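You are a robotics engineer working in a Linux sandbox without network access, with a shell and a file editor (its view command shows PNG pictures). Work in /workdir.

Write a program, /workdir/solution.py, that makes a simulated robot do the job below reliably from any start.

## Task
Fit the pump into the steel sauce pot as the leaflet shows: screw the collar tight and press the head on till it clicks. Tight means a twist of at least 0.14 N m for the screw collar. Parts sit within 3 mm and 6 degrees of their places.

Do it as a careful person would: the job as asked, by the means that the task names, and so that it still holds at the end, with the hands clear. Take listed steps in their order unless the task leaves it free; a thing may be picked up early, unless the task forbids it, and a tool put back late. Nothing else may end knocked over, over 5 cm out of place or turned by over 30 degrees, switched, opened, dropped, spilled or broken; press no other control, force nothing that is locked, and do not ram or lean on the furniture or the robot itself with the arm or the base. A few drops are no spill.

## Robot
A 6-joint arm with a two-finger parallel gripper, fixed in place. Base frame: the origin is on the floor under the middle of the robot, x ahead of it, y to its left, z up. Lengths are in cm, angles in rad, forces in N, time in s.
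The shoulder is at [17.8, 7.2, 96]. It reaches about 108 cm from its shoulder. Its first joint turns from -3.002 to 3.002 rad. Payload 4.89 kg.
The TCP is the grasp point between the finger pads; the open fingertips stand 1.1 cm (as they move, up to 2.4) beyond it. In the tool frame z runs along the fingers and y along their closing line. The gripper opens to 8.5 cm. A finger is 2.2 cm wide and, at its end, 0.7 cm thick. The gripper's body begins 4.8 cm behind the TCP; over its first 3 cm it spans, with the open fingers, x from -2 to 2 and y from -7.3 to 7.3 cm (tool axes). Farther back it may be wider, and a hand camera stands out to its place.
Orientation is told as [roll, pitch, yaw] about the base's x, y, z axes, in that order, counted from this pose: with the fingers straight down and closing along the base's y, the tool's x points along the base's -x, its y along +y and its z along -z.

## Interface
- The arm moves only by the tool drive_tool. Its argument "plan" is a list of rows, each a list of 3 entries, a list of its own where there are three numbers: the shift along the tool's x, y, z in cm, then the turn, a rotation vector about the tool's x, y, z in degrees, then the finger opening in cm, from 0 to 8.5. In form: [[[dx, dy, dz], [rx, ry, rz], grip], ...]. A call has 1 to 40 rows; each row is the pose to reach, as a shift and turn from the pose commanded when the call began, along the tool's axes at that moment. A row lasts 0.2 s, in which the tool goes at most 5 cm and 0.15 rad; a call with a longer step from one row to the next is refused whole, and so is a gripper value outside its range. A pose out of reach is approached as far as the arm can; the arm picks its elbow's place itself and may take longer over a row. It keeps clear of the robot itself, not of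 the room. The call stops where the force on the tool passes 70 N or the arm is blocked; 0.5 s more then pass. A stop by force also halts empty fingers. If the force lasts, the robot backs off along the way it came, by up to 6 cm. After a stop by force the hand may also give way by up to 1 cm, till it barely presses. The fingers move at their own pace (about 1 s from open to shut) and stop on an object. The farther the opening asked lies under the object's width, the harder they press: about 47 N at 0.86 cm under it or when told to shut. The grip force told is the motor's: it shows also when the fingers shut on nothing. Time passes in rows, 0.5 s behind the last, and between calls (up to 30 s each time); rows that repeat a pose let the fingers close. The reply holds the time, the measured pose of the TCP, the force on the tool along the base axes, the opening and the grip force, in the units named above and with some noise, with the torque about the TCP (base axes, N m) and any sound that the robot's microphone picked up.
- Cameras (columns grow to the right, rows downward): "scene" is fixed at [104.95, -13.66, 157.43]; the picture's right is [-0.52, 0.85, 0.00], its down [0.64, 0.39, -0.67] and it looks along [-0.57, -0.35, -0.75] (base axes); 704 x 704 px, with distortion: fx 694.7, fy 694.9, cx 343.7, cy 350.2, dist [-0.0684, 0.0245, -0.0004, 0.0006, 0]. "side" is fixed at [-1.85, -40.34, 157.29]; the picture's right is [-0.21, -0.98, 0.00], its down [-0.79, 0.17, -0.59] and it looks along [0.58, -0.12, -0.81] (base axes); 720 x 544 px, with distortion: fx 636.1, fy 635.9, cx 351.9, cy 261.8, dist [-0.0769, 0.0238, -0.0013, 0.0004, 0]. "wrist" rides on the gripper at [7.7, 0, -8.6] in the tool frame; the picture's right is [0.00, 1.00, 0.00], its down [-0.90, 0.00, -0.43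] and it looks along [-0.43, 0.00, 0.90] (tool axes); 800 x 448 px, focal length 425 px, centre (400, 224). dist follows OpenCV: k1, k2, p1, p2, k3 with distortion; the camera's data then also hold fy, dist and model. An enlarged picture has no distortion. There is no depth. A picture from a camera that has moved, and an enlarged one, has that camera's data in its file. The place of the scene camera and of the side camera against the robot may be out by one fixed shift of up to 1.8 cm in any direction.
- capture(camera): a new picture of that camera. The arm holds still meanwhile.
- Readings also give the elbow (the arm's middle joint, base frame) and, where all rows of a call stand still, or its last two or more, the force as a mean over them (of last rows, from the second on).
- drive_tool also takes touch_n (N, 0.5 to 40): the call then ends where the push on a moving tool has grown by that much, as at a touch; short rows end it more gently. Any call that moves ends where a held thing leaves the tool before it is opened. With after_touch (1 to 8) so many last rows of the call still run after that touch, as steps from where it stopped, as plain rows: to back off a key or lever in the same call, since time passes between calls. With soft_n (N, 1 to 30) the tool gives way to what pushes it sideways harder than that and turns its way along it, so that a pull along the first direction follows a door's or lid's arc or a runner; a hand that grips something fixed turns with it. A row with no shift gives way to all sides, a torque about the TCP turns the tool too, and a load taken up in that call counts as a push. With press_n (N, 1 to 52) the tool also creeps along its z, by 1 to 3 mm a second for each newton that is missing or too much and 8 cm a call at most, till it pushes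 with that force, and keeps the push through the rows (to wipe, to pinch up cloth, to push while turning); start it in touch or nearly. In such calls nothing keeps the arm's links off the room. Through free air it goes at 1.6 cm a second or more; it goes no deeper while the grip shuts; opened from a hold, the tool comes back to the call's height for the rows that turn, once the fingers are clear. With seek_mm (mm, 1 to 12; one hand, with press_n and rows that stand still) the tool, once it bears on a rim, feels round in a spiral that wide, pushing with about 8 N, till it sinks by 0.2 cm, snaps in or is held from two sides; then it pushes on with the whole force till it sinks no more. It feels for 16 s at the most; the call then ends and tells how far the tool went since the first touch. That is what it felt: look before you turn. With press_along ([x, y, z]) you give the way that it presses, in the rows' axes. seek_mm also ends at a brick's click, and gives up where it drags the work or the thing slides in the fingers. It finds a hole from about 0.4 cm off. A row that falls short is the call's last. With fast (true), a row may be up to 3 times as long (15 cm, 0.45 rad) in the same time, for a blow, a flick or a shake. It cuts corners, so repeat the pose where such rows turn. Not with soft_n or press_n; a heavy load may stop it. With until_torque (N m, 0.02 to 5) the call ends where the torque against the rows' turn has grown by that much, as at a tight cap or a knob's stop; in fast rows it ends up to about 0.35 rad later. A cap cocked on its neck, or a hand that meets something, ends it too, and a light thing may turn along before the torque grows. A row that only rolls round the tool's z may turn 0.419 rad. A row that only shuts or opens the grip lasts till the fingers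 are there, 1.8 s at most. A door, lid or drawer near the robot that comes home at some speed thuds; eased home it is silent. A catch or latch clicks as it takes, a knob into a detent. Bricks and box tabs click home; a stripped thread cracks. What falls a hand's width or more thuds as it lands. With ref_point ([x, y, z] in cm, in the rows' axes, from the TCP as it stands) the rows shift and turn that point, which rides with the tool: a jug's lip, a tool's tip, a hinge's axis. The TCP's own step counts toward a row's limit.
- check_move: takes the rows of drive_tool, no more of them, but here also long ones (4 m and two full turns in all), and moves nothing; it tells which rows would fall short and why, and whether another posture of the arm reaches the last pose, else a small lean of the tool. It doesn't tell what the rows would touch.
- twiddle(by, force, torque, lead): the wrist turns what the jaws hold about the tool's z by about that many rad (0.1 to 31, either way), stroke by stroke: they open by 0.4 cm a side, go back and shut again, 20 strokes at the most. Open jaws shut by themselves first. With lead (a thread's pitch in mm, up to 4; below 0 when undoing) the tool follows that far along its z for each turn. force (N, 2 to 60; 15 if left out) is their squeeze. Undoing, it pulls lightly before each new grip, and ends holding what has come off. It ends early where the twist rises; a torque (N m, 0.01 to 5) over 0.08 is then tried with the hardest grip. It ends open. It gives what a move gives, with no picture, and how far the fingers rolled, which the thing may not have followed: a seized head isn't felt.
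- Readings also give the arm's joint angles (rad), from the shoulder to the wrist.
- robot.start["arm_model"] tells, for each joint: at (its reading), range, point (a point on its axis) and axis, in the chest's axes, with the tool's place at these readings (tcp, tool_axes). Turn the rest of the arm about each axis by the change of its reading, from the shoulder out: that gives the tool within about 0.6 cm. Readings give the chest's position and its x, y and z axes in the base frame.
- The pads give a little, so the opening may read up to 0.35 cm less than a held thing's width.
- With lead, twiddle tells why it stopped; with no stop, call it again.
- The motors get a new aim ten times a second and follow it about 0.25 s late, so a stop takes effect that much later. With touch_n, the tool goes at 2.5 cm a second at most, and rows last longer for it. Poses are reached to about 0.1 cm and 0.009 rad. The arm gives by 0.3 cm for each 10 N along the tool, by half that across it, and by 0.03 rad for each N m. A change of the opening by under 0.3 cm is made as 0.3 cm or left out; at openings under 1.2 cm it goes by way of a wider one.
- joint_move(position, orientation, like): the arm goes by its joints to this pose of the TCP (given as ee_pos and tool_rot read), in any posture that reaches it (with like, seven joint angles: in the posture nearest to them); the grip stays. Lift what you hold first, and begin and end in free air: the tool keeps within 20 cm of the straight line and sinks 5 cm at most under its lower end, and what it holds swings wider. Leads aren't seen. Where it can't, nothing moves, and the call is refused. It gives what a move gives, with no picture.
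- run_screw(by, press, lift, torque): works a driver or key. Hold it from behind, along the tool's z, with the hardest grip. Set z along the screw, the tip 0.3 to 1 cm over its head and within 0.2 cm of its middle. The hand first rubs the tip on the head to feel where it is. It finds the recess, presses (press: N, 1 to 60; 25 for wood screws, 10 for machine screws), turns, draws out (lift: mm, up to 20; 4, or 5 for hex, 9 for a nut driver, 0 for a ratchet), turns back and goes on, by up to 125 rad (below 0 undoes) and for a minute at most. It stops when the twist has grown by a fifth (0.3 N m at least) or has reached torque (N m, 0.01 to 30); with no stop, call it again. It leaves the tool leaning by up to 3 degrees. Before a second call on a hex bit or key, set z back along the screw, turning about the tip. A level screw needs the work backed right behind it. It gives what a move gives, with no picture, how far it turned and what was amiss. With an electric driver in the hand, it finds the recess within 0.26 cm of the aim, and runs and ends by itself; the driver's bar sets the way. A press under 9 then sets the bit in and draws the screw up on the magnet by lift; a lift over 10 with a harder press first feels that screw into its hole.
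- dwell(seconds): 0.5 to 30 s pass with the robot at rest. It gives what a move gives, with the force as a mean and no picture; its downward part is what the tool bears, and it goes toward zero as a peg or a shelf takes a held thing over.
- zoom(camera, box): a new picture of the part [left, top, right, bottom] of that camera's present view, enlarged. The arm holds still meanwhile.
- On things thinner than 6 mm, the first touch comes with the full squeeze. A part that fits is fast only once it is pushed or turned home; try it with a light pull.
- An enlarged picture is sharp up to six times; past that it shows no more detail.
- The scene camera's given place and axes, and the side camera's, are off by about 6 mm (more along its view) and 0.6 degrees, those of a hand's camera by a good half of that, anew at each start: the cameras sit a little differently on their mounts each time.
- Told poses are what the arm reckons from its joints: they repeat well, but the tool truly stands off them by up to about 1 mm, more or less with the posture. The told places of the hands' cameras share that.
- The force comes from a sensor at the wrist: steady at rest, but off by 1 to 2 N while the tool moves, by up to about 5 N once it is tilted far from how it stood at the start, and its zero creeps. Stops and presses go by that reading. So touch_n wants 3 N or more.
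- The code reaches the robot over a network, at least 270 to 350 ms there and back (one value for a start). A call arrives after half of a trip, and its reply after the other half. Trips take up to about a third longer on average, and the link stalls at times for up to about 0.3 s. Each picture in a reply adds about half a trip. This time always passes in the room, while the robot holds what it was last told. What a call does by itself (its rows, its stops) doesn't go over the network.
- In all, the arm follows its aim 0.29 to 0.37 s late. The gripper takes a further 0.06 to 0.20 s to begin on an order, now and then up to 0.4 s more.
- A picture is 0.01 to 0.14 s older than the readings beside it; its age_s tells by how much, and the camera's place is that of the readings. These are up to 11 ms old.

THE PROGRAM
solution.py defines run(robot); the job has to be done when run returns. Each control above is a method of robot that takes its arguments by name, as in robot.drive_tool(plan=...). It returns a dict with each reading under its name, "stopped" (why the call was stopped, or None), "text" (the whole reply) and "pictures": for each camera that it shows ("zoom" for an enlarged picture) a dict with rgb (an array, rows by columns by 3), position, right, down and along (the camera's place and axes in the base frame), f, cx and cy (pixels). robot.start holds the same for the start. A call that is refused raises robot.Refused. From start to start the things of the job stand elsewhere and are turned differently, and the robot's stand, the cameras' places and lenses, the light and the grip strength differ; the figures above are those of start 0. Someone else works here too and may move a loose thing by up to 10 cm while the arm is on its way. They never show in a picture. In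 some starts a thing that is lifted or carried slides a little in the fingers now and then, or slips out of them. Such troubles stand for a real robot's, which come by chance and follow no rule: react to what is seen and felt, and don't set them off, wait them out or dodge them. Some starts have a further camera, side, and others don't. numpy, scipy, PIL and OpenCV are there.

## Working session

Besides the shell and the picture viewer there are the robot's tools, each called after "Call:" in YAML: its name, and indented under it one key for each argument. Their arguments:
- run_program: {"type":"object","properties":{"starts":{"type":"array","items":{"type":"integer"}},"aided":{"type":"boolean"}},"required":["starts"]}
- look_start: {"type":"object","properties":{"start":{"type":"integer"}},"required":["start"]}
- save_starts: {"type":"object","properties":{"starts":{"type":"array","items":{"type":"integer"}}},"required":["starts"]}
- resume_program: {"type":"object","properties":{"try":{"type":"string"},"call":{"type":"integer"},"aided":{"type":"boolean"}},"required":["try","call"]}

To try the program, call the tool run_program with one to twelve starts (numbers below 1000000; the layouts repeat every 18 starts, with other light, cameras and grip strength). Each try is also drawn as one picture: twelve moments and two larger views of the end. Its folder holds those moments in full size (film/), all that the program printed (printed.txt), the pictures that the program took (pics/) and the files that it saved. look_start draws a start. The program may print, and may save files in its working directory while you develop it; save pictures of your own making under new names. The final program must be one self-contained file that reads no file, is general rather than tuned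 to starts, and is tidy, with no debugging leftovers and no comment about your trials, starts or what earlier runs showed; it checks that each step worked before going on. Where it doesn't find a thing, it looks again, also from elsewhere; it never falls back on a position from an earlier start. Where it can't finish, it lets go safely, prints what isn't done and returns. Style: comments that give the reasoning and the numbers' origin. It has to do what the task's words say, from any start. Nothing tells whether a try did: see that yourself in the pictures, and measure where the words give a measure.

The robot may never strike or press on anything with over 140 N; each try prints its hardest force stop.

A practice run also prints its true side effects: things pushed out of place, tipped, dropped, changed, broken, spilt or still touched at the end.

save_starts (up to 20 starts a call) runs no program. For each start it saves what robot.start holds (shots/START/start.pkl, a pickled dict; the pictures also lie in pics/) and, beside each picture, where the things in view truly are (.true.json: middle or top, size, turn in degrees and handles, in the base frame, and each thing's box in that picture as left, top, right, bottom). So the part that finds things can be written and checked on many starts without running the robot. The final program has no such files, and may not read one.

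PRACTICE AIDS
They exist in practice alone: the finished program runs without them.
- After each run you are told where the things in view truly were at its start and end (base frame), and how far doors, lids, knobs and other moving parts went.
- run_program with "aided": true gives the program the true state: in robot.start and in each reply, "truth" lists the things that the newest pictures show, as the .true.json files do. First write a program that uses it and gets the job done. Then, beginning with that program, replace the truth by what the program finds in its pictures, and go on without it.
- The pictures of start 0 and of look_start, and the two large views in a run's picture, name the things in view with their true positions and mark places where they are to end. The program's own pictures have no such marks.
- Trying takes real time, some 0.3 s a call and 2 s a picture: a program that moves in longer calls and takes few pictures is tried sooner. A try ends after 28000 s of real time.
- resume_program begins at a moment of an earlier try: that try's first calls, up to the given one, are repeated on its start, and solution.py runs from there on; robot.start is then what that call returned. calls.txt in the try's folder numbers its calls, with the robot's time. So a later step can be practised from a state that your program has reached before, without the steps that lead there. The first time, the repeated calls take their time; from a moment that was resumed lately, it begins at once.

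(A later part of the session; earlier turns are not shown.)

```bash
cd /workdir && wc -l src/*.py && cat src/00* src/10* src/20*
```

```text
    6 src/00_header.py
  142 src/10_geometry.py
  161 src/20_things.py
  434 src/30_vision.py
  183 src/40_arm.py
  205 src/50_room.py
  185 src/60_grasps.py
  253 src/70_scout.py
  407 src/80_job.py
 1976 total
"""Fits the pump into the sauce pot in the leaflet's order: barrel, spring, plunger, collar, head.

Everything is found and measured with the wrist camera, by laying each thing's known shape
onto the pictures. Each part is set in by touch and then looked at before the next is fetched.
Lengths are in cm, angles in rad, forces in N.
"""
import collections
import functools
import itertools

import cv2
import numpy as np
from scipy import ndimage
from scipy.spatial.transform import Rotation

UP = np.array([0.0, 0.0, 1.0])


# --------------------------------------------------------------------------------------
# Geometry. A pose is a 4 x 4 matrix; most helpers also take stacks of them.
# --------------------------------------------------------------------------------------

def norm(vectors):
    return np.linalg.norm(vectors, axis=-1)


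def unit(vectors):
    vectors = np.asarray(vectors, float)
    return vectors / np.maximum(norm(vectors), 1e-9)[..., None]


def angle_between(a, b):
    return np.arccos(np.clip((unit(a) * unit(b)).sum(-1), -1, 1))


def wrap(angle):
    return (angle + np.pi) % (2 * np.pi) - np.pi


def heading(azimuth, slope=np.pi / 2):
    """Unit vector at this azimuth, `slope` away from straight up."""
    azimuth, slope = np.broadcast_arrays(azimuth, slope)
    return np.stack([np.cos(azimuth) * np.sin(slope), np.sin(azimuth) * np.sin(slope),
                     np.cos(slope)], -1)


def circle_steps(count):
    return np.linspace(0, 2 * np.pi, count, endpoint=False)


def frame(rotation=np.eye(3), origin=(0, 0, 0)):
    stack = np.broadcast_shapes(np.shape(rotation)[:-2], np.shape(origin)[:-1])
    pose = np.zeros(stack + (4, 4))
    pose[..., :3, :3], pose[..., :3, 3], pose[..., 3, 3] = rotation, origin, 1
    return pose


def frame_of_axes(y, z, origin):
    y, z = np.broadcast_arrays(y, z)
    return frame(np.stack([np.cross(y, z), y, z], -1), origin)


def shift(vector):
    return frame(origin=vector)


def turn(vector):
    return frame(Rotation.from_rotvec(np.array(vector, float)).as_matrix())


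def spin(angle):
    return turn(np.multiply.outer(angle, UP))


def turn_of(pose):
    return Rotation.from_matrix(pose[..., :3, :3]).as_rotvec()


def invert(pose):
    return np.linalg.inv(pose)


def carry(pose, points):
    """The points (n x 3, or one) as seen from outside the pose."""
    points = np.asarray(points, float)
    if points.ndim == 1:
        return pose[..., :3, :3] @ points + pose[..., :3, 3]
    return points @ np.swapaxes(pose[..., :3, :3], -1, -2) + pose[..., None, :3, 3]


def nudge(step, pivot):
    """Rigid motion: a turn by step[3:6] about the pivot and a shift by step[:3]."""
    return shift(pivot + step[:3]) @ turn(step[3:6]) @ shift(-pivot)


def aligning(start, end):
    """The shortest turn that lays one direction onto another."""
    axis = np.cross(start, end)
    if norm(axis) < 1e-6:
        axis = np.cross(start, [0.6, 0.8, 0.0])
    return turn(unit(axis) * angle_between(start, end))


def ring(radius, height, count=48):
    return radius * heading(circle_steps(count)) + height * UP


class Cone:
    """A cone's frustum (or a cylinder) between two points."""

    def __init__(self, colour, start, start_radius, end, end_radius):
        self.colour, self.start = colour, np.array(start, float)
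        self.axis, self.length = unit(end - self.start), norm(end - self.start)
        self.radii = start_radius, end_radius
        self.corners = carry(shift(self.start) @ aligning(UP, self.axis),
                             np.r_[ring(start_radius, 0), ring(end_radius, self.length)])

    def distance(self, points):
        offset = points - self.start
        along = offset @ self.axis
        across = np.sqrt(np.maximum((offset * offset).sum(-1) - along ** 2, 0))
        across -= np.interp(along, (0, self.length), self.radii)
        along = np.abs(along - self.length / 2) - self.length / 2
        return (np.hypot(np.maximum(across, 0), np.maximum(along, 0))
                + np.minimum(np.maximum(across, along), 0))


class Box:
    def __init__(self, colour, x, y, z):
        self.colour, self.spans = colour, np.sort([x, y, z])
        self.corners = np.array(list(itertools.product(*self.spans)))

    def distance(self, points):
        out = np.abs(points - self.spans.mean(1)) - np.ptp(self.spans, axis=1) / 2
        return norm(np.maximum(out, 0)) + np.minimum(out.max(-1), 0)

    def skin(self, spacing):
        """Points on the faces, at most `spacing` apart."""
        lines = [np.linspace(a, b, int(np.ceil((b - a) / spacing)) + 1) for a, b in self.spans]
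        points = np.array(list(itertools.product(*lines)))
        return points[self.distance(points) > -1e-6]


def lathe(colour, *profile, at=(0, 0)):
    """Cones stacked along z, from a profile of (height, radius)."""
    return [Cone(colour, (*at, z0), r0, (*at, z1), r1)
            for (z0, r0), (z1, r1) in zip(profile, profile[1:]) if z1 > z0]


# --------------------------------------------------------------------------------------
# The things. Sizes (cm) are measured from their outlines in enlarged pictures. Each has
# its origin in the middle of its lower end and its z up, as in the finished pump.
# --------------------------------------------------------------------------------------

NECK_TOP, NECK_BORE = 12.6, 1.45
POT_RADIUS, POT_SHOULDER = 5.47, 11.2
BARREL_TOP = NECK_TOP + 1.6
STEM_TOP = NECK_TOP + 5.78
PLATE_TOP = 1.0
LABEL_HALF_ANGLE, LABEL_HEIGHTS = 44, np.linspace(4.4, 8.5, 14)     # degrees; cm over the table


class Thing:
    """pieces: convex solids. rims: (radius, height, side) of circles that show as edges
    from above (side 1) or below (-1). rests: the directions, in its own frame, that can
    point down when it lies still. middle: the centre of its outline."""

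    def __init__(self, name, pieces, middle, rests, rims=(), lathed=True):
        self.name, self.pieces, self.rims, self.lathed = name, pieces, rims, lathed
        self.middle = np.array(middle, float)
        self.corners = np.concatenate([piece.corners for piece in pieces])
        self.size = norm(self.corners - self.middle).max()
        self.colours = sorted({piece.colour for piece in pieces})
        self.rests = [self.resting(down) for down in rests]
        self.pose = None

    def resting(self, down):
        """Its pose on the plane z = 0, with its middle over the origin."""
        pose = aligning(unit(down), -UP) @ shift(-self.middle)
        return shift(-UP * carry(pose, self.corners)[:, 2].min()) @ pose

    def hulls(self, pose, colour=None):
        return [carry(pose, piece.corners) for piece in self.pieces
                if colour in (None, piece.colour)]

    def distance(self, points, pose):
        local = carry(invert(pose), points)
        return np.min([piece.distance(local) for piece in self.pieces], 0)

    def landmarks(self, pose):
        """A few points spread over it, to aim the camera at."""
        return carry(pose, [self.middle] + [piece.corners.mean(0) for piece in self.pieces])

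    @property
    def centre(self):
        return carry(self.pose, self.middle)


class Part(Thing):
    """A pump part. On its way down into the pot, its origin passes these heights over the
    table: entry, where its lower end reaches what is there; narrows, where the fit gets
    close; landing, where it comes to bear (None if it has to be let fall); seat, at the end.
    grips: (radius, bottom, top, reach) of each straight stretch that the pads may take;
    they must not go down the part farther than `reach`."""

    def __init__(self, name, pieces, middle, rests, grips, entry, narrows, landing, seat, **more):
        super().__init__(name, pieces, middle, rests, **more)
        self.entry, self.narrows, self.landing, self.seat = entry, narrows, landing, seat
        self.grips, self.fitted, self.leads = grips, False, []


def lying(tilt, azimuth=0.0):
    """The down direction of a part whose axis is tilted so far from upright (degrees)."""
    return heading(np.radians(azimuth), np.radians(180 - tilt))


def make_pot():
    pieces = lathe("steel", (0, 5.98), (1.7, 5.98), (1.7, POT_RADIUS), (10.9, POT_RADIUS),
                   (POT_SHOULDER, 5.18), (POT_SHOULDER, 1.9), (NECK_TOP, 1.9))
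    rims = [(POT_RADIUS, 10.9, 1), (5.18, POT_SHOULDER, 1), (NECK_BORE, NECK_TOP, 1)]
    return Thing("pot", pieces, (0, 0, 6.3), [-UP], rims)


def make_stand():
    """The green drying stand is no part of the pump, but parts lie on it and beside it."""
    posts = [(-4.75, 1.4, 2.2), (-0.2, 0.5, 2.3), (4.95, 0.9, 4.5)]
    pieces = [Box("green", (-7.5, 7.5), (-4, 4), (0, PLATE_TOP))]
    for x, radius, top in posts:
        pieces += lathe("green", (PLATE_TOP, radius), (top, radius), at=(x, 0))
    return Thing("stand", pieces, (0, 0, 0.5), [-UP], lathed=False)


def make_parts():
    """The five parts in the leaflet's order. The seats follow from the sizes: the flange
    lies on the neck, the spring on the barrel's floor, the plunger on the spring."""
    barrel = Part(
        "barrel",
        lathe("white", (0, 0.4), (4, 0.4), (4.8, 1.275), (9.6, 1.275), (9.6, 1.75),
              (9.9, 1.75), (9.9, 1.275), (11.2, 1.275)),
        (0, 0, 6.5), [lying(84.4), UP],
        [(1.275, 9.9, 11.2, 10.12), (1.275, 4.8, 9.6, 5.5), (0.4, 0, 4, 0.3)],
        entry=NECK_TOP, narrows=[NECK_TOP - 4.7], landing=NECK_TOP - 9.6, seat=NECK_TOP - 9.6,
        rims=[(1.03, 11.2, 1)])
    spring = Part(
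        "spring", lathe("wire", (0, 0.78), (3.6, 0.78)),
        (0, 0, 1.8), [-UP, lying(90)], [(0.78, 0, 3.6, 1.9), (0.78, 0, 3.6, 1.3)],
        entry=BARREL_TOP, narrows=[BARREL_TOP], landing=None, seat=NECK_TOP - 4.4)
    plunger = Part(
        "plunger",
        lathe("red", (0, 0.75), (0.15, 0.9), (1.8, 0.9)) + lathe("white", (1.8, 0.5), (6.58, 0.5)),
        (0, 0, 2.6), [-UP, lying(94.8)], [(0.5, 1.8, 6.5, 4.0), (0.9, 0.15, 1.8, 0.3)],
        entry=BARREL_TOP, narrows=[BARREL_TOP], landing=NECK_TOP - 0.8, seat=NECK_TOP - 0.8)
    # The collar's hole meets the stem 3 cm after its skirt has; the thread is 0.6 cm deep.
    collar = Part(
        "collar", lathe("brown", (0, 2.45), (3.1, 2.45), (3.35, 2.24)),
        (0, 0, 1.7), [-UP, lying(90), UP], [(2.45, 0, 3.1, 1.2)],
        entry=STEM_TOP, narrows=[STEM_TOP - 3.0, NECK_TOP + 0.1], landing=NECK_TOP - 0.7,
        seat=NECK_TOP - 1.3, rims=[(0.57, 3.35, 1), (1.93, 0, -1)])
    spout = [Cone("brown", (1, 0, 1.95), 0.37, (5, 0, 1.84), 0.37),
             Cone("brown", (5, 0, 1.84), 0.37, (6.15, 0, 0.41), 0.37)]
    head = Part(
        "head",
        lathe("brown", (0, 1.24), (2.4, 1.24), (2.4, 1.88), (2.9, 1.88), (3.1, 1.67)) + spout,
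        (0.7, 0, 1.9), [-UP, lying(75, 81), lying(75, -81), UP],
        [(1.88, 2.35, 2.95, 1.7), (1.24, 0, 2.35, 0.6)],
        entry=STEM_TOP, narrows=[], landing=STEM_TOP - 0.13, seat=STEM_TOP - 0.93, lathed=False)
    return barrel, spring, plunger, collar, head


# --------------------------------------------------------------------------------------
# The hand's shape, in the tool frame: the data sheet's figures, completed from pictures.
# --------------------------------------------------------------------------------------

OPEN = 8.5
PAD_HALF_WIDTH, PAD_LENGTH, PAD_THICKNESS = 1.1, 3.75, 0.7


def fingertip(opening):
    """How far the tips stand beyond the TCP: they swing on 5.9 cm links (1.1 to 2.4 cm)."""
    return np.sqrt(5.9 ** 2 - (opening / 2 - 0.47) ** 2) - 3.45


def finger_boxes(opening):
    """Pad, the link behind it and the knuckle, for both fingers."""
    tip, inner = fingertip(opening), opening / 2
    root, outer = tip - PAD_LENGTH, inner + PAD_THICKNESS
    sizes = [(PAD_HALF_WIDTH, (inner, outer), (root, tip)),
             (0.75, (outer, outer + 0.65), (root, tip - 0.62)),
             (1.45, (inner, inner + 3.2), (root - 1.95, root))]
    return [Box(None, (-half, half), np.multiply(side, y), z)
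            for half, y, z in sizes for side in (1, -1)]


def palm_boxes(opening):
    """Linkage, housing, camera and the bracket opposite the camera."""
    span = max(6.2, opening / 2 + 3.1)
    return [Box(None, (-2, 2), (-span, span), (-9, -4.8)),
            Box(None, (-3.6, 3.6), (-4, 4), (-17, -9)),
            Box(None, (3.6, 9.8), (-2.5, 2.5), (-11.5, -8.2)),
            Box(None, (-5.4, -3), (-2.5, 2.5), (-12, -8.3))]


@functools.lru_cache(maxsize=None)
def hand_points(opening):
    """Points on the hand's skin: close together near the tips, where room is scarce."""
    fingers = finger_boxes(opening)
    return (np.concatenate([box.skin(0.75) for box in fingers[:4]]),
            np.concatenate([box.skin(2.2) for box in fingers[4:] + palm_boxes(opening)]))
```

```bash
cd /workdir && cat src/30*
```

```text
# --------------------------------------------------------------------------------------
# Vision. Only the wrist camera measures: it can go close, and its error can be found.
# --------------------------------------------------------------------------------------

def ramp(values, low, high):
    return np.clip((values - low) / (high - low), 0, 1)


def blur(image, sigma):
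    return cv2.GaussianBlur(image, (0, 0), sigma)


def disc(diameter):
    size = 2 * int(diameter / 2) + 1
    return cv2.getStructuringElement(cv2.MORPH_ELLIPSE, (size, size))


def sample(image, pixels):
    pixels = pixels.astype(np.float32)
    return cv2.remap(image, pixels[..., 0], pixels[..., 1], cv2.INTER_LINEAR,
                     borderMode=cv2.BORDER_REPLICATE)


def fill(shape, outlines):
    """Mask of the convex hulls of these sets of pixel positions."""
    mask = np.zeros(shape, np.uint8)
    for outline in outlines:
        sixteenths = np.round(np.clip(outline, -2e4, 2e4) * 16).astype(np.int32)
        cv2.fillConvexPoly(mask, cv2.convexHull(sixteenths), 1, shift=4)
    return mask


def camera_pose(picture):
    return frame_of_axes(unit(picture["down"]), unit(picture["along"]), picture["position"])


class Eye:
    """What is known of the wrist camera: its mount, the mount's error, the table's tone."""

    def __init__(self, picture, tool):
        self.told_mount = invert(tool) @ camera_pose(picture)
        self.error = np.eye(4)
        self.f, self.shape = picture["f"], picture["rgb"].shape[:2]
        self.table_tone = np.zeros(3, np.float32)

    @property
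    def mount(self):
        return self.told_mount @ self.error

    def learn_table(self, views):
        """The table is the bluest large surface; colours are judged against it, which
        takes out the light's and the camera's cast."""
        tones = np.concatenate([view.tones[::4, ::4][view.free[::4, ::4]] for view in views])
        warmth = tones[:, 0]
        bluest = np.median(warmth[warmth < np.percentile(warmth, 25)])
        self.table_tone = np.median(tones[abs(warmth - bluest) < 0.08], 0)


class View:
    """One wrist picture. `hidden` are hulls that ride with the hand in front of the scene."""

    def __init__(self, eye, picture, tool, opening, hidden=()):
        self.eye, self.tool, self.rgb = eye, tool, picture["rgb"]
        self.told, self.f, self.shape = camera_pose(picture), picture["f"], self.rgb.shape[:2]
        self.centre = np.array([picture["cx"], picture["cy"]]) - 0.5
        fingers = self.mask([carry(tool, box.corners) for box in finger_boxes(opening)])
        self.past_fingers = cv2.dilate(fingers, disc(self.f / 50)) == 0
        self.free = self.past_fingers & (cv2.dilate(self.mask(hidden), disc(self.f / 30)) == 0)

    @property
    def camera(self):
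        return self.told @ self.eye.error

    def pixels(self, points, error=np.eye(4)):
        local = carry(invert(self.camera @ error), points)
        return self.f * local[..., :2] / np.maximum(local[..., 2:], 0.5) + self.centre

    def scale(self, point):
        """Pixels for each cm at that point."""
        return self.f / max(carry(invert(self.camera), point)[2], 0.5)

    def mask(self, hulls):
        return fill(self.shape, [self.pixels(hull) for hull in hulls])

    def read(self, image, pixels):
        """The image's values at these pixels, and zero outside it."""
        column, row = np.moveaxis(np.round(pixels).astype(int), -1, 0)
        inside = (row >= 0) & (row < self.shape[0]) & (column >= 0) & (column < self.shape[1])
        return image[row * inside, column * inside] * inside

    def onto_level(self, points, height):
        """Where the rays through these points meet the level at that height."""
        rays = points - self.camera[:3, 3]
        drop = (height - self.camera[2, 3]) / np.minimum(rays[..., 2:], -1e-3)
        return self.camera[:3, 3] + rays * drop

    def ground(self, pixels, height):
        local = np.c_[(pixels - self.centre) / self.f, np.ones(len(pixels))]
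        return self.onto_level(carry(self.camera, local), height)

    def plan(self, image, corner, count, step):
        """The image as a map of the level through `corner`, count x count cells."""
        lens = np.array([[self.f, 0, self.centre[0]], [0, self.f, self.centre[1]], [0, 0, 1]])
        level = np.array([[step, 0, corner[0]], [0, step, corner[1]], [0, 0, corner[2]], [0, 0, 1]])
        return cv2.warpPerspective(image, lens @ invert(self.camera)[:3] @ level, (count, count),
                                   flags=cv2.INTER_LINEAR | cv2.WARP_INVERSE_MAP)

    def tones(self):
        """Warmth (red over blue), greenness and lightness as logarithms, so that shade
        leaves the first two alone. The 12 keeps the grain of dark pixels small."""
        red, green, blue = cv2.split(np.log(blur(self.rgb.astype(np.float32), 0.8) + 12))
        return cv2.merge([red - blue, green - (red + blue) / 2, (red + green + blue) / 3])

    def paint(self):
        """How surely each pixel has each colour. Against the table (spread 0.04), white and
        steel are warmer by 0.2 to 0.3, the stand is greener by 0.17, brown is less green
        by 0.08 where it isn't nearly black, and red by over 0.2."""
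        warmth, green, light = cv2.split(self.tones - self.eye.table_tone)
        other, stand, red = ramp(warmth, 0.07, 0.17), ramp(green, 0.06, 0.12), ramp(-green, 0.13, 0.2)
        brown = other * np.maximum(ramp(-green, 0.035, 0.065), ramp(-light, 0.5, 0.9))
        white = ramp(warmth, 0.14, 0.24) * ramp(light, -0.45, -0.1) * (1 - brown)
        return {"table": (1 - other) * (1 - stand), "green": stand, "red": red,
                "brown": brown * (1 - red), "white": white, "steel": other}

    def coil(self, point):
        """Where there are stripes as fine as the spring's 0.4 cm pitch would be at that
        point. Closing less opening answers to them up to their outline, not to one edge."""
        kernel = disc(max(0.5 * self.scale(point), 5))
        fine = blur(np.log(self.rgb.astype(np.float32) + 30), 0.7)
        depth = (cv2.morphologyEx(fine, cv2.MORPH_CLOSE, kernel)
                 - cv2.morphologyEx(fine, cv2.MORPH_OPEN, kernel))
        return cv2.morphologyEx(ramp(depth.max(2), 0.06, 0.2), cv2.MORPH_CLOSE, kernel)

    def closed(self, point):
        """Where neither table nor stand shows, but for gaps as narrow as the spring's."""
        covered = 1 - self.paint["table"] - self.paint["green"]
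        return cv2.morphologyEx(covered, cv2.MORPH_CLOSE, disc(max(0.5 * self.scale(point), 3)))

    def evidence(self, colour, point):
        """From +1 where a pixel has that colour to -1 where it shows what things lie on."""
        if colour == "wire":
            return self.closed(point) * (1.5 + 0.5 * blur(self.coil(point), 1.5)) - 1
        return self.paint[colour] - self.paint["table"] - self.paint["green"] * (colour != "green")

    def edge_image(self, thing, point):
        """The picture in which to look for the thing's edges; the spring's gaps are closed."""
        if thing.colours != ["wire"]:
            return self.tones * np.float32([1.3, 2.0, 0.8])
        sigma = 0.04 * self.scale(point) + 0.5
        return 0.2 * sigma * blur(cv2.merge([self.coil(point), self.closed(point)]), sigma)


# ---- Finding: outlines are matched on maps of the table, so that all views add up. ----

def find_pots(views, shoulder_heights, around, span):
    """Likely places of the pot's foot, best first: a steel disc with table all round it,
    at the height where the views agree on it."""
    step = 0.4
    count = int(2 * span / step)
    radius = norm(np.stack(np.mgrid[-18:19, -18:19], -1)) * step
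    inside = (radius > POT_RADIUS - 1.3) & (radius < POT_RADIUS - 0.1)
    outside = (radius > POT_RADIUS + 0.2) & (radius < POT_RADIUS + 1.4)
    kernel = (inside / inside.sum() - outside / outside.sum()).astype(np.float32)
    scores = np.zeros((len(shoulder_heights), count, count), np.float32)
    for view in views:
        evidence = (view.paint["steel"] - 0.5) * view.free
        for score, height in zip(scores, shoulder_heights):
            level = view.plan(evidence, np.r_[around[:2] - span, height], count, step)
            response = cv2.filter2D(level, -1, kernel)
            score += response * abs(response)
    best = scores.max(0)
    rows, columns = np.nonzero((best == ndimage.maximum_filter(best, 15)) & (best > 0.2))
    found = [(best[row, column], *(around[:2] - span + step * np.array([column, row])),
              shoulder_heights[scores[:, row, column].argmax()] - POT_SHOULDER)
             for row, column in zip(rows, columns)]
    return [np.array(place) for _, *place in sorted(found, reverse=True)]


def seeds_of(thing, views, maps, height, allowed):
    """Places on the table with a blob of the thing's main colour and about its width."""
    width = min(np.ptp(thing.corners, axis=0))
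    found = []
    for view, evidence in zip(views, maps):
        sigma = 0.3 * width * view.f / (view.camera[2, 3] - height) / 2
        half = cv2.pyrDown(evidence[thing.colours[0]])
        blobs = blur(half, sigma) - blur(half, 2.5 * sigma)
        rows, columns = np.nonzero((blobs == ndimage.maximum_filter(blobs, int(4 * sigma) + 3))
                                   & (blobs > 0.25) & (blur(half, sigma) > -0.3))
        places = view.ground(2.0 * np.c_[columns, rows], height)
        found += [(blobs[row, column], place) for row, column, place, ok
                  in zip(rows, columns, places, allowed(places)) if ok]
    seeds = []
    for _, place in sorted(found, key=lambda entry: -entry[0]):
        if all(norm(place - seed) > 0.5 * width + 0.5 for seed in seeds):
            seeds.append(place)
    return seeds[:12]


def match_at(thing, views, maps, seed, table, rest):
    """(score, pose) of the best yaw and place near the seed for this way of resting. A view
    scores 1 where the outline is filled with the right colours and bare table lies round it."""
    step = max(0.14, thing.size / 30)
    half, play = int((thing.size + 2.5) / step), int((0.4 * thing.size + 1.2) / step)
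    corner = seed - step * (half + play) * np.array([1, 1, 0])
    levels = [(view, {colour: view.plan(image, corner, 2 * (half + play) + 1, step)
                      for colour, image in evidence.items()})
              for view, evidence in zip(views, maps) if view.read(view.free, view.pixels(seed))]
    # The gap keeps a thin tube or spout that lies a little off from counting against itself.
    gap, band = disc(0.16 * thing.size / step), disc((0.16 * thing.size + 1.0) / step)
    best = (-1.0, None)
    for yaw in circle_steps(1 if thing.lathed and abs(rest[2, 2]) > 0.99 else 30) if levels else ():
        pose, total = shift(np.r_[seed[:2], table]) @ spin(yaw) @ rest, 0
        for view, level in levels:
            masks = {colour: fill((2 * half + 1,) * 2, [
                (view.onto_level(hull, seed[2]) - seed)[:, :2] / step + half
                for hull in thing.hulls(pose, colour)]) for colour in thing.colours}
            outside, score = 1 - cv2.dilate(np.max(list(masks.values()), 0), gap), 0
            for colour, mask in masks.items():
                around = cv2.dilate(mask, band) * outside
                kernel = mask / max(mask.sum(), 1) - around / max(around.sum(), 1)
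                score += cv2.matchTemplate(level[colour], kernel.astype(np.float32), cv2.TM_CCORR)
            # Cubes let one clear view count for more than several doubtful ones.
            total += (score / (2 * len(masks))) ** 3
        row, column = np.unravel_index(total.argmax(), total.shape)
        if np.cbrt(total.max()) > best[0]:
            best = np.cbrt(total.max()), shift([(column - play) * step, (row - play) * step, 0]) @ pose
    return best


def colour_maps(thing, views, height, known):
    """The evidence for the thing's colours in each view. What the fingers or the `known`
    things cover counts neither for nor against."""
    maps = []
    for view in views:
        covered = view.mask([hull for other in known for hull in other.hulls(other.pose)])
        usable = view.free & (cv2.dilate(covered, disc(5)) == 0)
        below = np.r_[view.camera[:2, 3], height]
        maps.append({colour: view.evidence(colour, below) * usable for colour in thing.colours})
    return maps


def find(thing, views, table, allowed, known):
    """Candidates for a thing on the table, best first: for each place its score and one
    pose for every way of resting that matches about as well as the best."""
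    height = table + min(carry(rest, thing.middle)[2] for rest in thing.rests) + 0.4
    maps = colour_maps(thing, views, height, known)
    found = []
    for seed in seeds_of(thing, views, maps, height, allowed):
        matches = sorted((match_at(thing, views, maps, seed, table, rest) for rest in thing.rests),
                         key=lambda match: -match[0])
        top = matches[0][0]
        if top > 0.35:
            found.append((top, [pose for score, pose in matches if score > 0.75 * top]))
    candidates = []
    for score, poses in sorted(found, key=lambda entry: -entry[0]):
        if all(norm(carry(poses[0], thing.middle) - carry(others[0], thing.middle)) > 3
               for _, others in candidates):
            candidates.append((score, poses))
    return candidates


# ---- Measuring: the model's edges are laid onto the pictures' edges. ----

def outline_of(view, hulls, spacing):
    """Points (in the room) on the outline of these convex hulls, and its picture normals."""
    pictured = [view.pixels(hull) for hull in hulls]
    points, normals = [], []
    for hull, pixels in zip(hulls, pictured):
        loop = cv2.convexHull(pixels.astype(np.float32), returnPoints=False)[:, 0]
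        loop = np.r_[loop, loop[0]]
        sides = np.diff(pixels[loop], axis=0)
        run = np.r_[0, np.cumsum(norm(sides))]
        stations = np.arange(spacing / 2, run[-1], spacing)
        points.append(np.stack([np.interp(stations, run, axis) for axis in hull[loop].T], -1))
        normals.append(unit(sides[np.searchsorted(run, stations) - 1])[:, ::-1] * [1, -1])
    points, normals = np.concatenate(points), np.concatenate(normals)
    outer = view.read(fill(view.shape, pictured), view.pixels(points) + 2.5 * normals) == 0
    return points[outer], normals[outer]


def edges_of(view, thing, pose, others, usable):
    """The outline and rims that this view can see past the thing itself and the others."""
    spacing = max(0.15, thing.size / 30)
    eye = view.camera[:3, 3]
    edges = [outline_of(view, thing.hulls(pose), spacing * view.scale(carry(pose, thing.middle)))]
    for radius, height, side in thing.rims:
        if side * (carry(invert(pose), eye)[2] - height) > 0:
            points = carry(pose, ring(radius, height, int(2 * np.pi * radius / spacing) + 16))
            pixels = view.pixels(points)
            edges.append((points, unit(np.roll(pixels, 1, 0) - np.roll(pixels, -1, 0))[:, ::-1] * [1, -1]))
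    points, normals = (np.concatenate(column) for column in zip(*edges))
    rays = points[:, None] + unit(eye - points)[:, None] * (0.1 * 1.45 ** np.arange(14))[:, None]
    seen = view.read(usable, view.pixels(points))
    for blocker, place in [(thing, pose)] + [(other, other.pose) for other in others]:
        seen &= blocker.distance(rays, place).min(1) > -0.03
    return points[seen], normals[seen]


def steps_across(image, pixels, normals, reach, scale):
    """Along each normal, the four clearest steps in the image: offsets (cm) and weights."""
    offsets = np.arange(-int(reach * scale) - 3, int(reach * scale) + 4)
    lines = pixels[:, None] + normals[:, None] * offsets[:, None]
    along = normals[:, None, ::-1] * [1, -1]
    profile = np.mean([sample(image, lines + k * along) for k in (-1.5, 0, 1.5)], 0)
    profile = profile.reshape(*lines.shape[:2], -1)
    strength = norm(profile[:, 2:] - profile[:, :-2])
    before, here, after = strength[:, :-2], strength[:, 1:-1], strength[:, 2:]
    peaks = np.where((here >= before) & (here > after), here, 0)
    places = offsets[2:-2] + 0.5 * (before - after) / np.minimum(before - 2 * here + after, -1e-6)
    best = np.argsort(-peaks, 1)[:, :4]
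    # Grain makes steps of about 0.02; a faint true edge 0.06.
    return (np.take_along_axis(places, best, 1) / scale,
            ramp(np.take_along_axis(peaks, best, 1), 0.02, 0.1))


def freedom(shifts, turns=(0, 0, 0), axes=np.eye(3)):
    """How far a pose may be off (one sigma; cm and rad) along and about these axes."""
    columns = np.kron(np.eye(2), axes) * np.r_[shifts, turns]
    return columns[:, columns.any(0)]


class Fit:
    """The pose, near a guess, in which a thing's edges meet most edges in the views.
    quality: the share of its edges that do; weight: their number less those that don't.
    With `lens` (a freedom, too) the error of the camera's mount is fitted along."""

    def __init__(self, thing, guess, views, free, others=(), reach=0.9, pivot=None,
                 lens=np.zeros((6, 0)), held=False):
        self.thing, self.guess, self.views, self.others = thing, guess, views, others
        self.free, self.lens, self.held = free, lens, held
        self.pivot = carry(guess, thing.middle) if pivot is None else pivot
        self.images = [view.edge_image(thing, self.pivot) for view in views]
        self.state = np.zeros(free.shape[1] + lens.shape[1])
        self.random = np.random.default_rng(0)
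        self.quality = self.weight = 0.0
        stages = [(reach, 0.15), (reach / 2, 0.09), (0.25, 0.05), (0.15, 0.035), (0.15, 0.035)]
        for stage, (span, tolerance) in enumerate(stages):
            if not self.observe(span, tolerance):
                break
            step = self.polish(self.search(0.5 ** stage) if stage < 2 else 0 * self.state)
            self.state += step
            support = self.support(step, 1.4).max(-1)
            self.quality, self.weight = support.mean(), (2 * support - 1).sum()
        self.pose, self.error = self.poses(self.state)

    def poses(self, state):
        count = self.free.shape[1]
        return (nudge(self.free @ state[:count], self.pivot) @ self.guess,
                nudge(self.lens @ state[count:], np.zeros(3)))

    def observe(self, span, tolerance):
        """Collect the steps near each edge point, and how the state moves the point."""
        pose, error = self.poses(self.state)
        varied = [self.poses(self.state + 0.01 * axis) for axis in np.eye(len(self.state))]
        rows = []
        for view, image in zip(self.views, self.images):
            usable = view.past_fingers if self.held else view.free
            points, normals = edges_of(view, self.thing, pose, self.others, usable)
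            if len(points):
                scale, pixels = view.scale(self.pivot), view.pixels(points, error)
                local = carry(invert(pose), points)
                moves = [((view.pixels(carry(p, local), e) - pixels) * normals).sum(1) for p, e in varied]
                rows.append((np.stack(moves, 1) / (0.01 * scale),
                             *steps_across(image, pixels, normals, span, scale),
                             np.full((len(points), 1), max(tolerance, 0.7 / scale))))
        if sum(len(row[0]) for row in rows) < 15:
            self.quality = self.weight = 0.0
            return False
        self.slopes, self.offsets, self.strengths, self.tolerance = map(np.concatenate, zip(*rows))
        return True

    def support(self, steps, slack=1.0):
        misses = self.offsets - (steps @ self.slopes.T)[..., None]
        return self.strengths * np.exp(-0.5 * (misses / (slack * self.tolerance)) ** 2)

    def search(self, spread):
        """Random search that narrows on its best tenth: a wrong edge nearby can't trap it."""
        steps = self.random.normal(0, spread, (400, len(self.state)))
        steps[0] = 0
        for _ in range(6):
            gains = 0.3 * self.support(steps).max(-1).sum(-1) - 0.5 * norm(self.state + steps) ** 2
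            best = steps[np.argsort(-gains)[:40]]
            mixes = self.random.normal(0, 1.1 / np.sqrt(40), (200, 40))
            steps = np.r_[best, best[:10].mean(0) + mixes @ (best - best.mean(0))]
        return best[0]

    def polish(self, step):
        """Least squares on each point's best step; neighbours err alike, by about 0.5 mm."""
        every = np.arange(len(self.slopes))
        for _ in range(6):
            support = self.support(step, 1.3)
            chosen = support.argmax(1)
            weighted = self.slopes.T * support[every, chosen] / 0.05 ** 2
            step = np.linalg.solve(weighted @ self.slopes + np.eye(len(step)),
                                   weighted @ self.offsets[every, chosen] - self.state)
        return step


def label_profiles(views, foot):
    """Round the pot's wall, degree by degree: its brownness, the step in its tones, and how
    squarely it was seen."""
    outward = heading(np.radians(np.arange(360)))
    wall = foot + POT_RADIUS * outward + LABEL_HEIGHTS[:, None, None] * UP
    brown, step, weight = np.zeros((3, 360))
    for view in views:
        pixels = view.pixels(wall)
        facing = (unit(view.camera[:3, 3] - wall) * outward).sum(-1)
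        sight = (ramp(facing, 0.1, 0.5) * view.read(view.free, pixels)).mean(0)
        tones = sample(view.tones, pixels).mean(0)
        brown += sight * sample(view.paint["brown"], pixels).mean(0)
        step += sight * norm(np.roll(tones, 1, 0) - np.roll(tones, -1, 0))
        weight += sight
    return brown / (weight + 0.05), step / (weight + 0.05), weight


def find_label(views, foot):
    """(azimuth, sure): the middle of the brown label; sure where both its ends were seen."""
    brown, step, weight = label_profiles(views, foot)
    width = 2 * LABEL_HALF_ANGLE + 1
    within, wider = (ndimage.uniform_filter1d(brown, size, mode="wrap") * size
                     for size in (width, width + 24))
    scores = within / width - (wider - within) / 24
    ends = []
    for side in (-1, 1):
        near = scores.argmax() + side * LABEL_HALF_ANGLE + np.arange(-5, 6)
        peak = near[step[near % 360].argmax()] + np.arange(-1, 2)
        ends.append(np.average(peak, weights=step[peak % 360] + 1e-6))
    sure = (scores.max() > 0.35 and abs(ends[1] - ends[0] - 2 * LABEL_HALF_ANGLE) < 3
            and weight[np.round(ends).astype(int) % 360].min() > 0.4)
    return np.radians(np.mean(ends)), sure
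```

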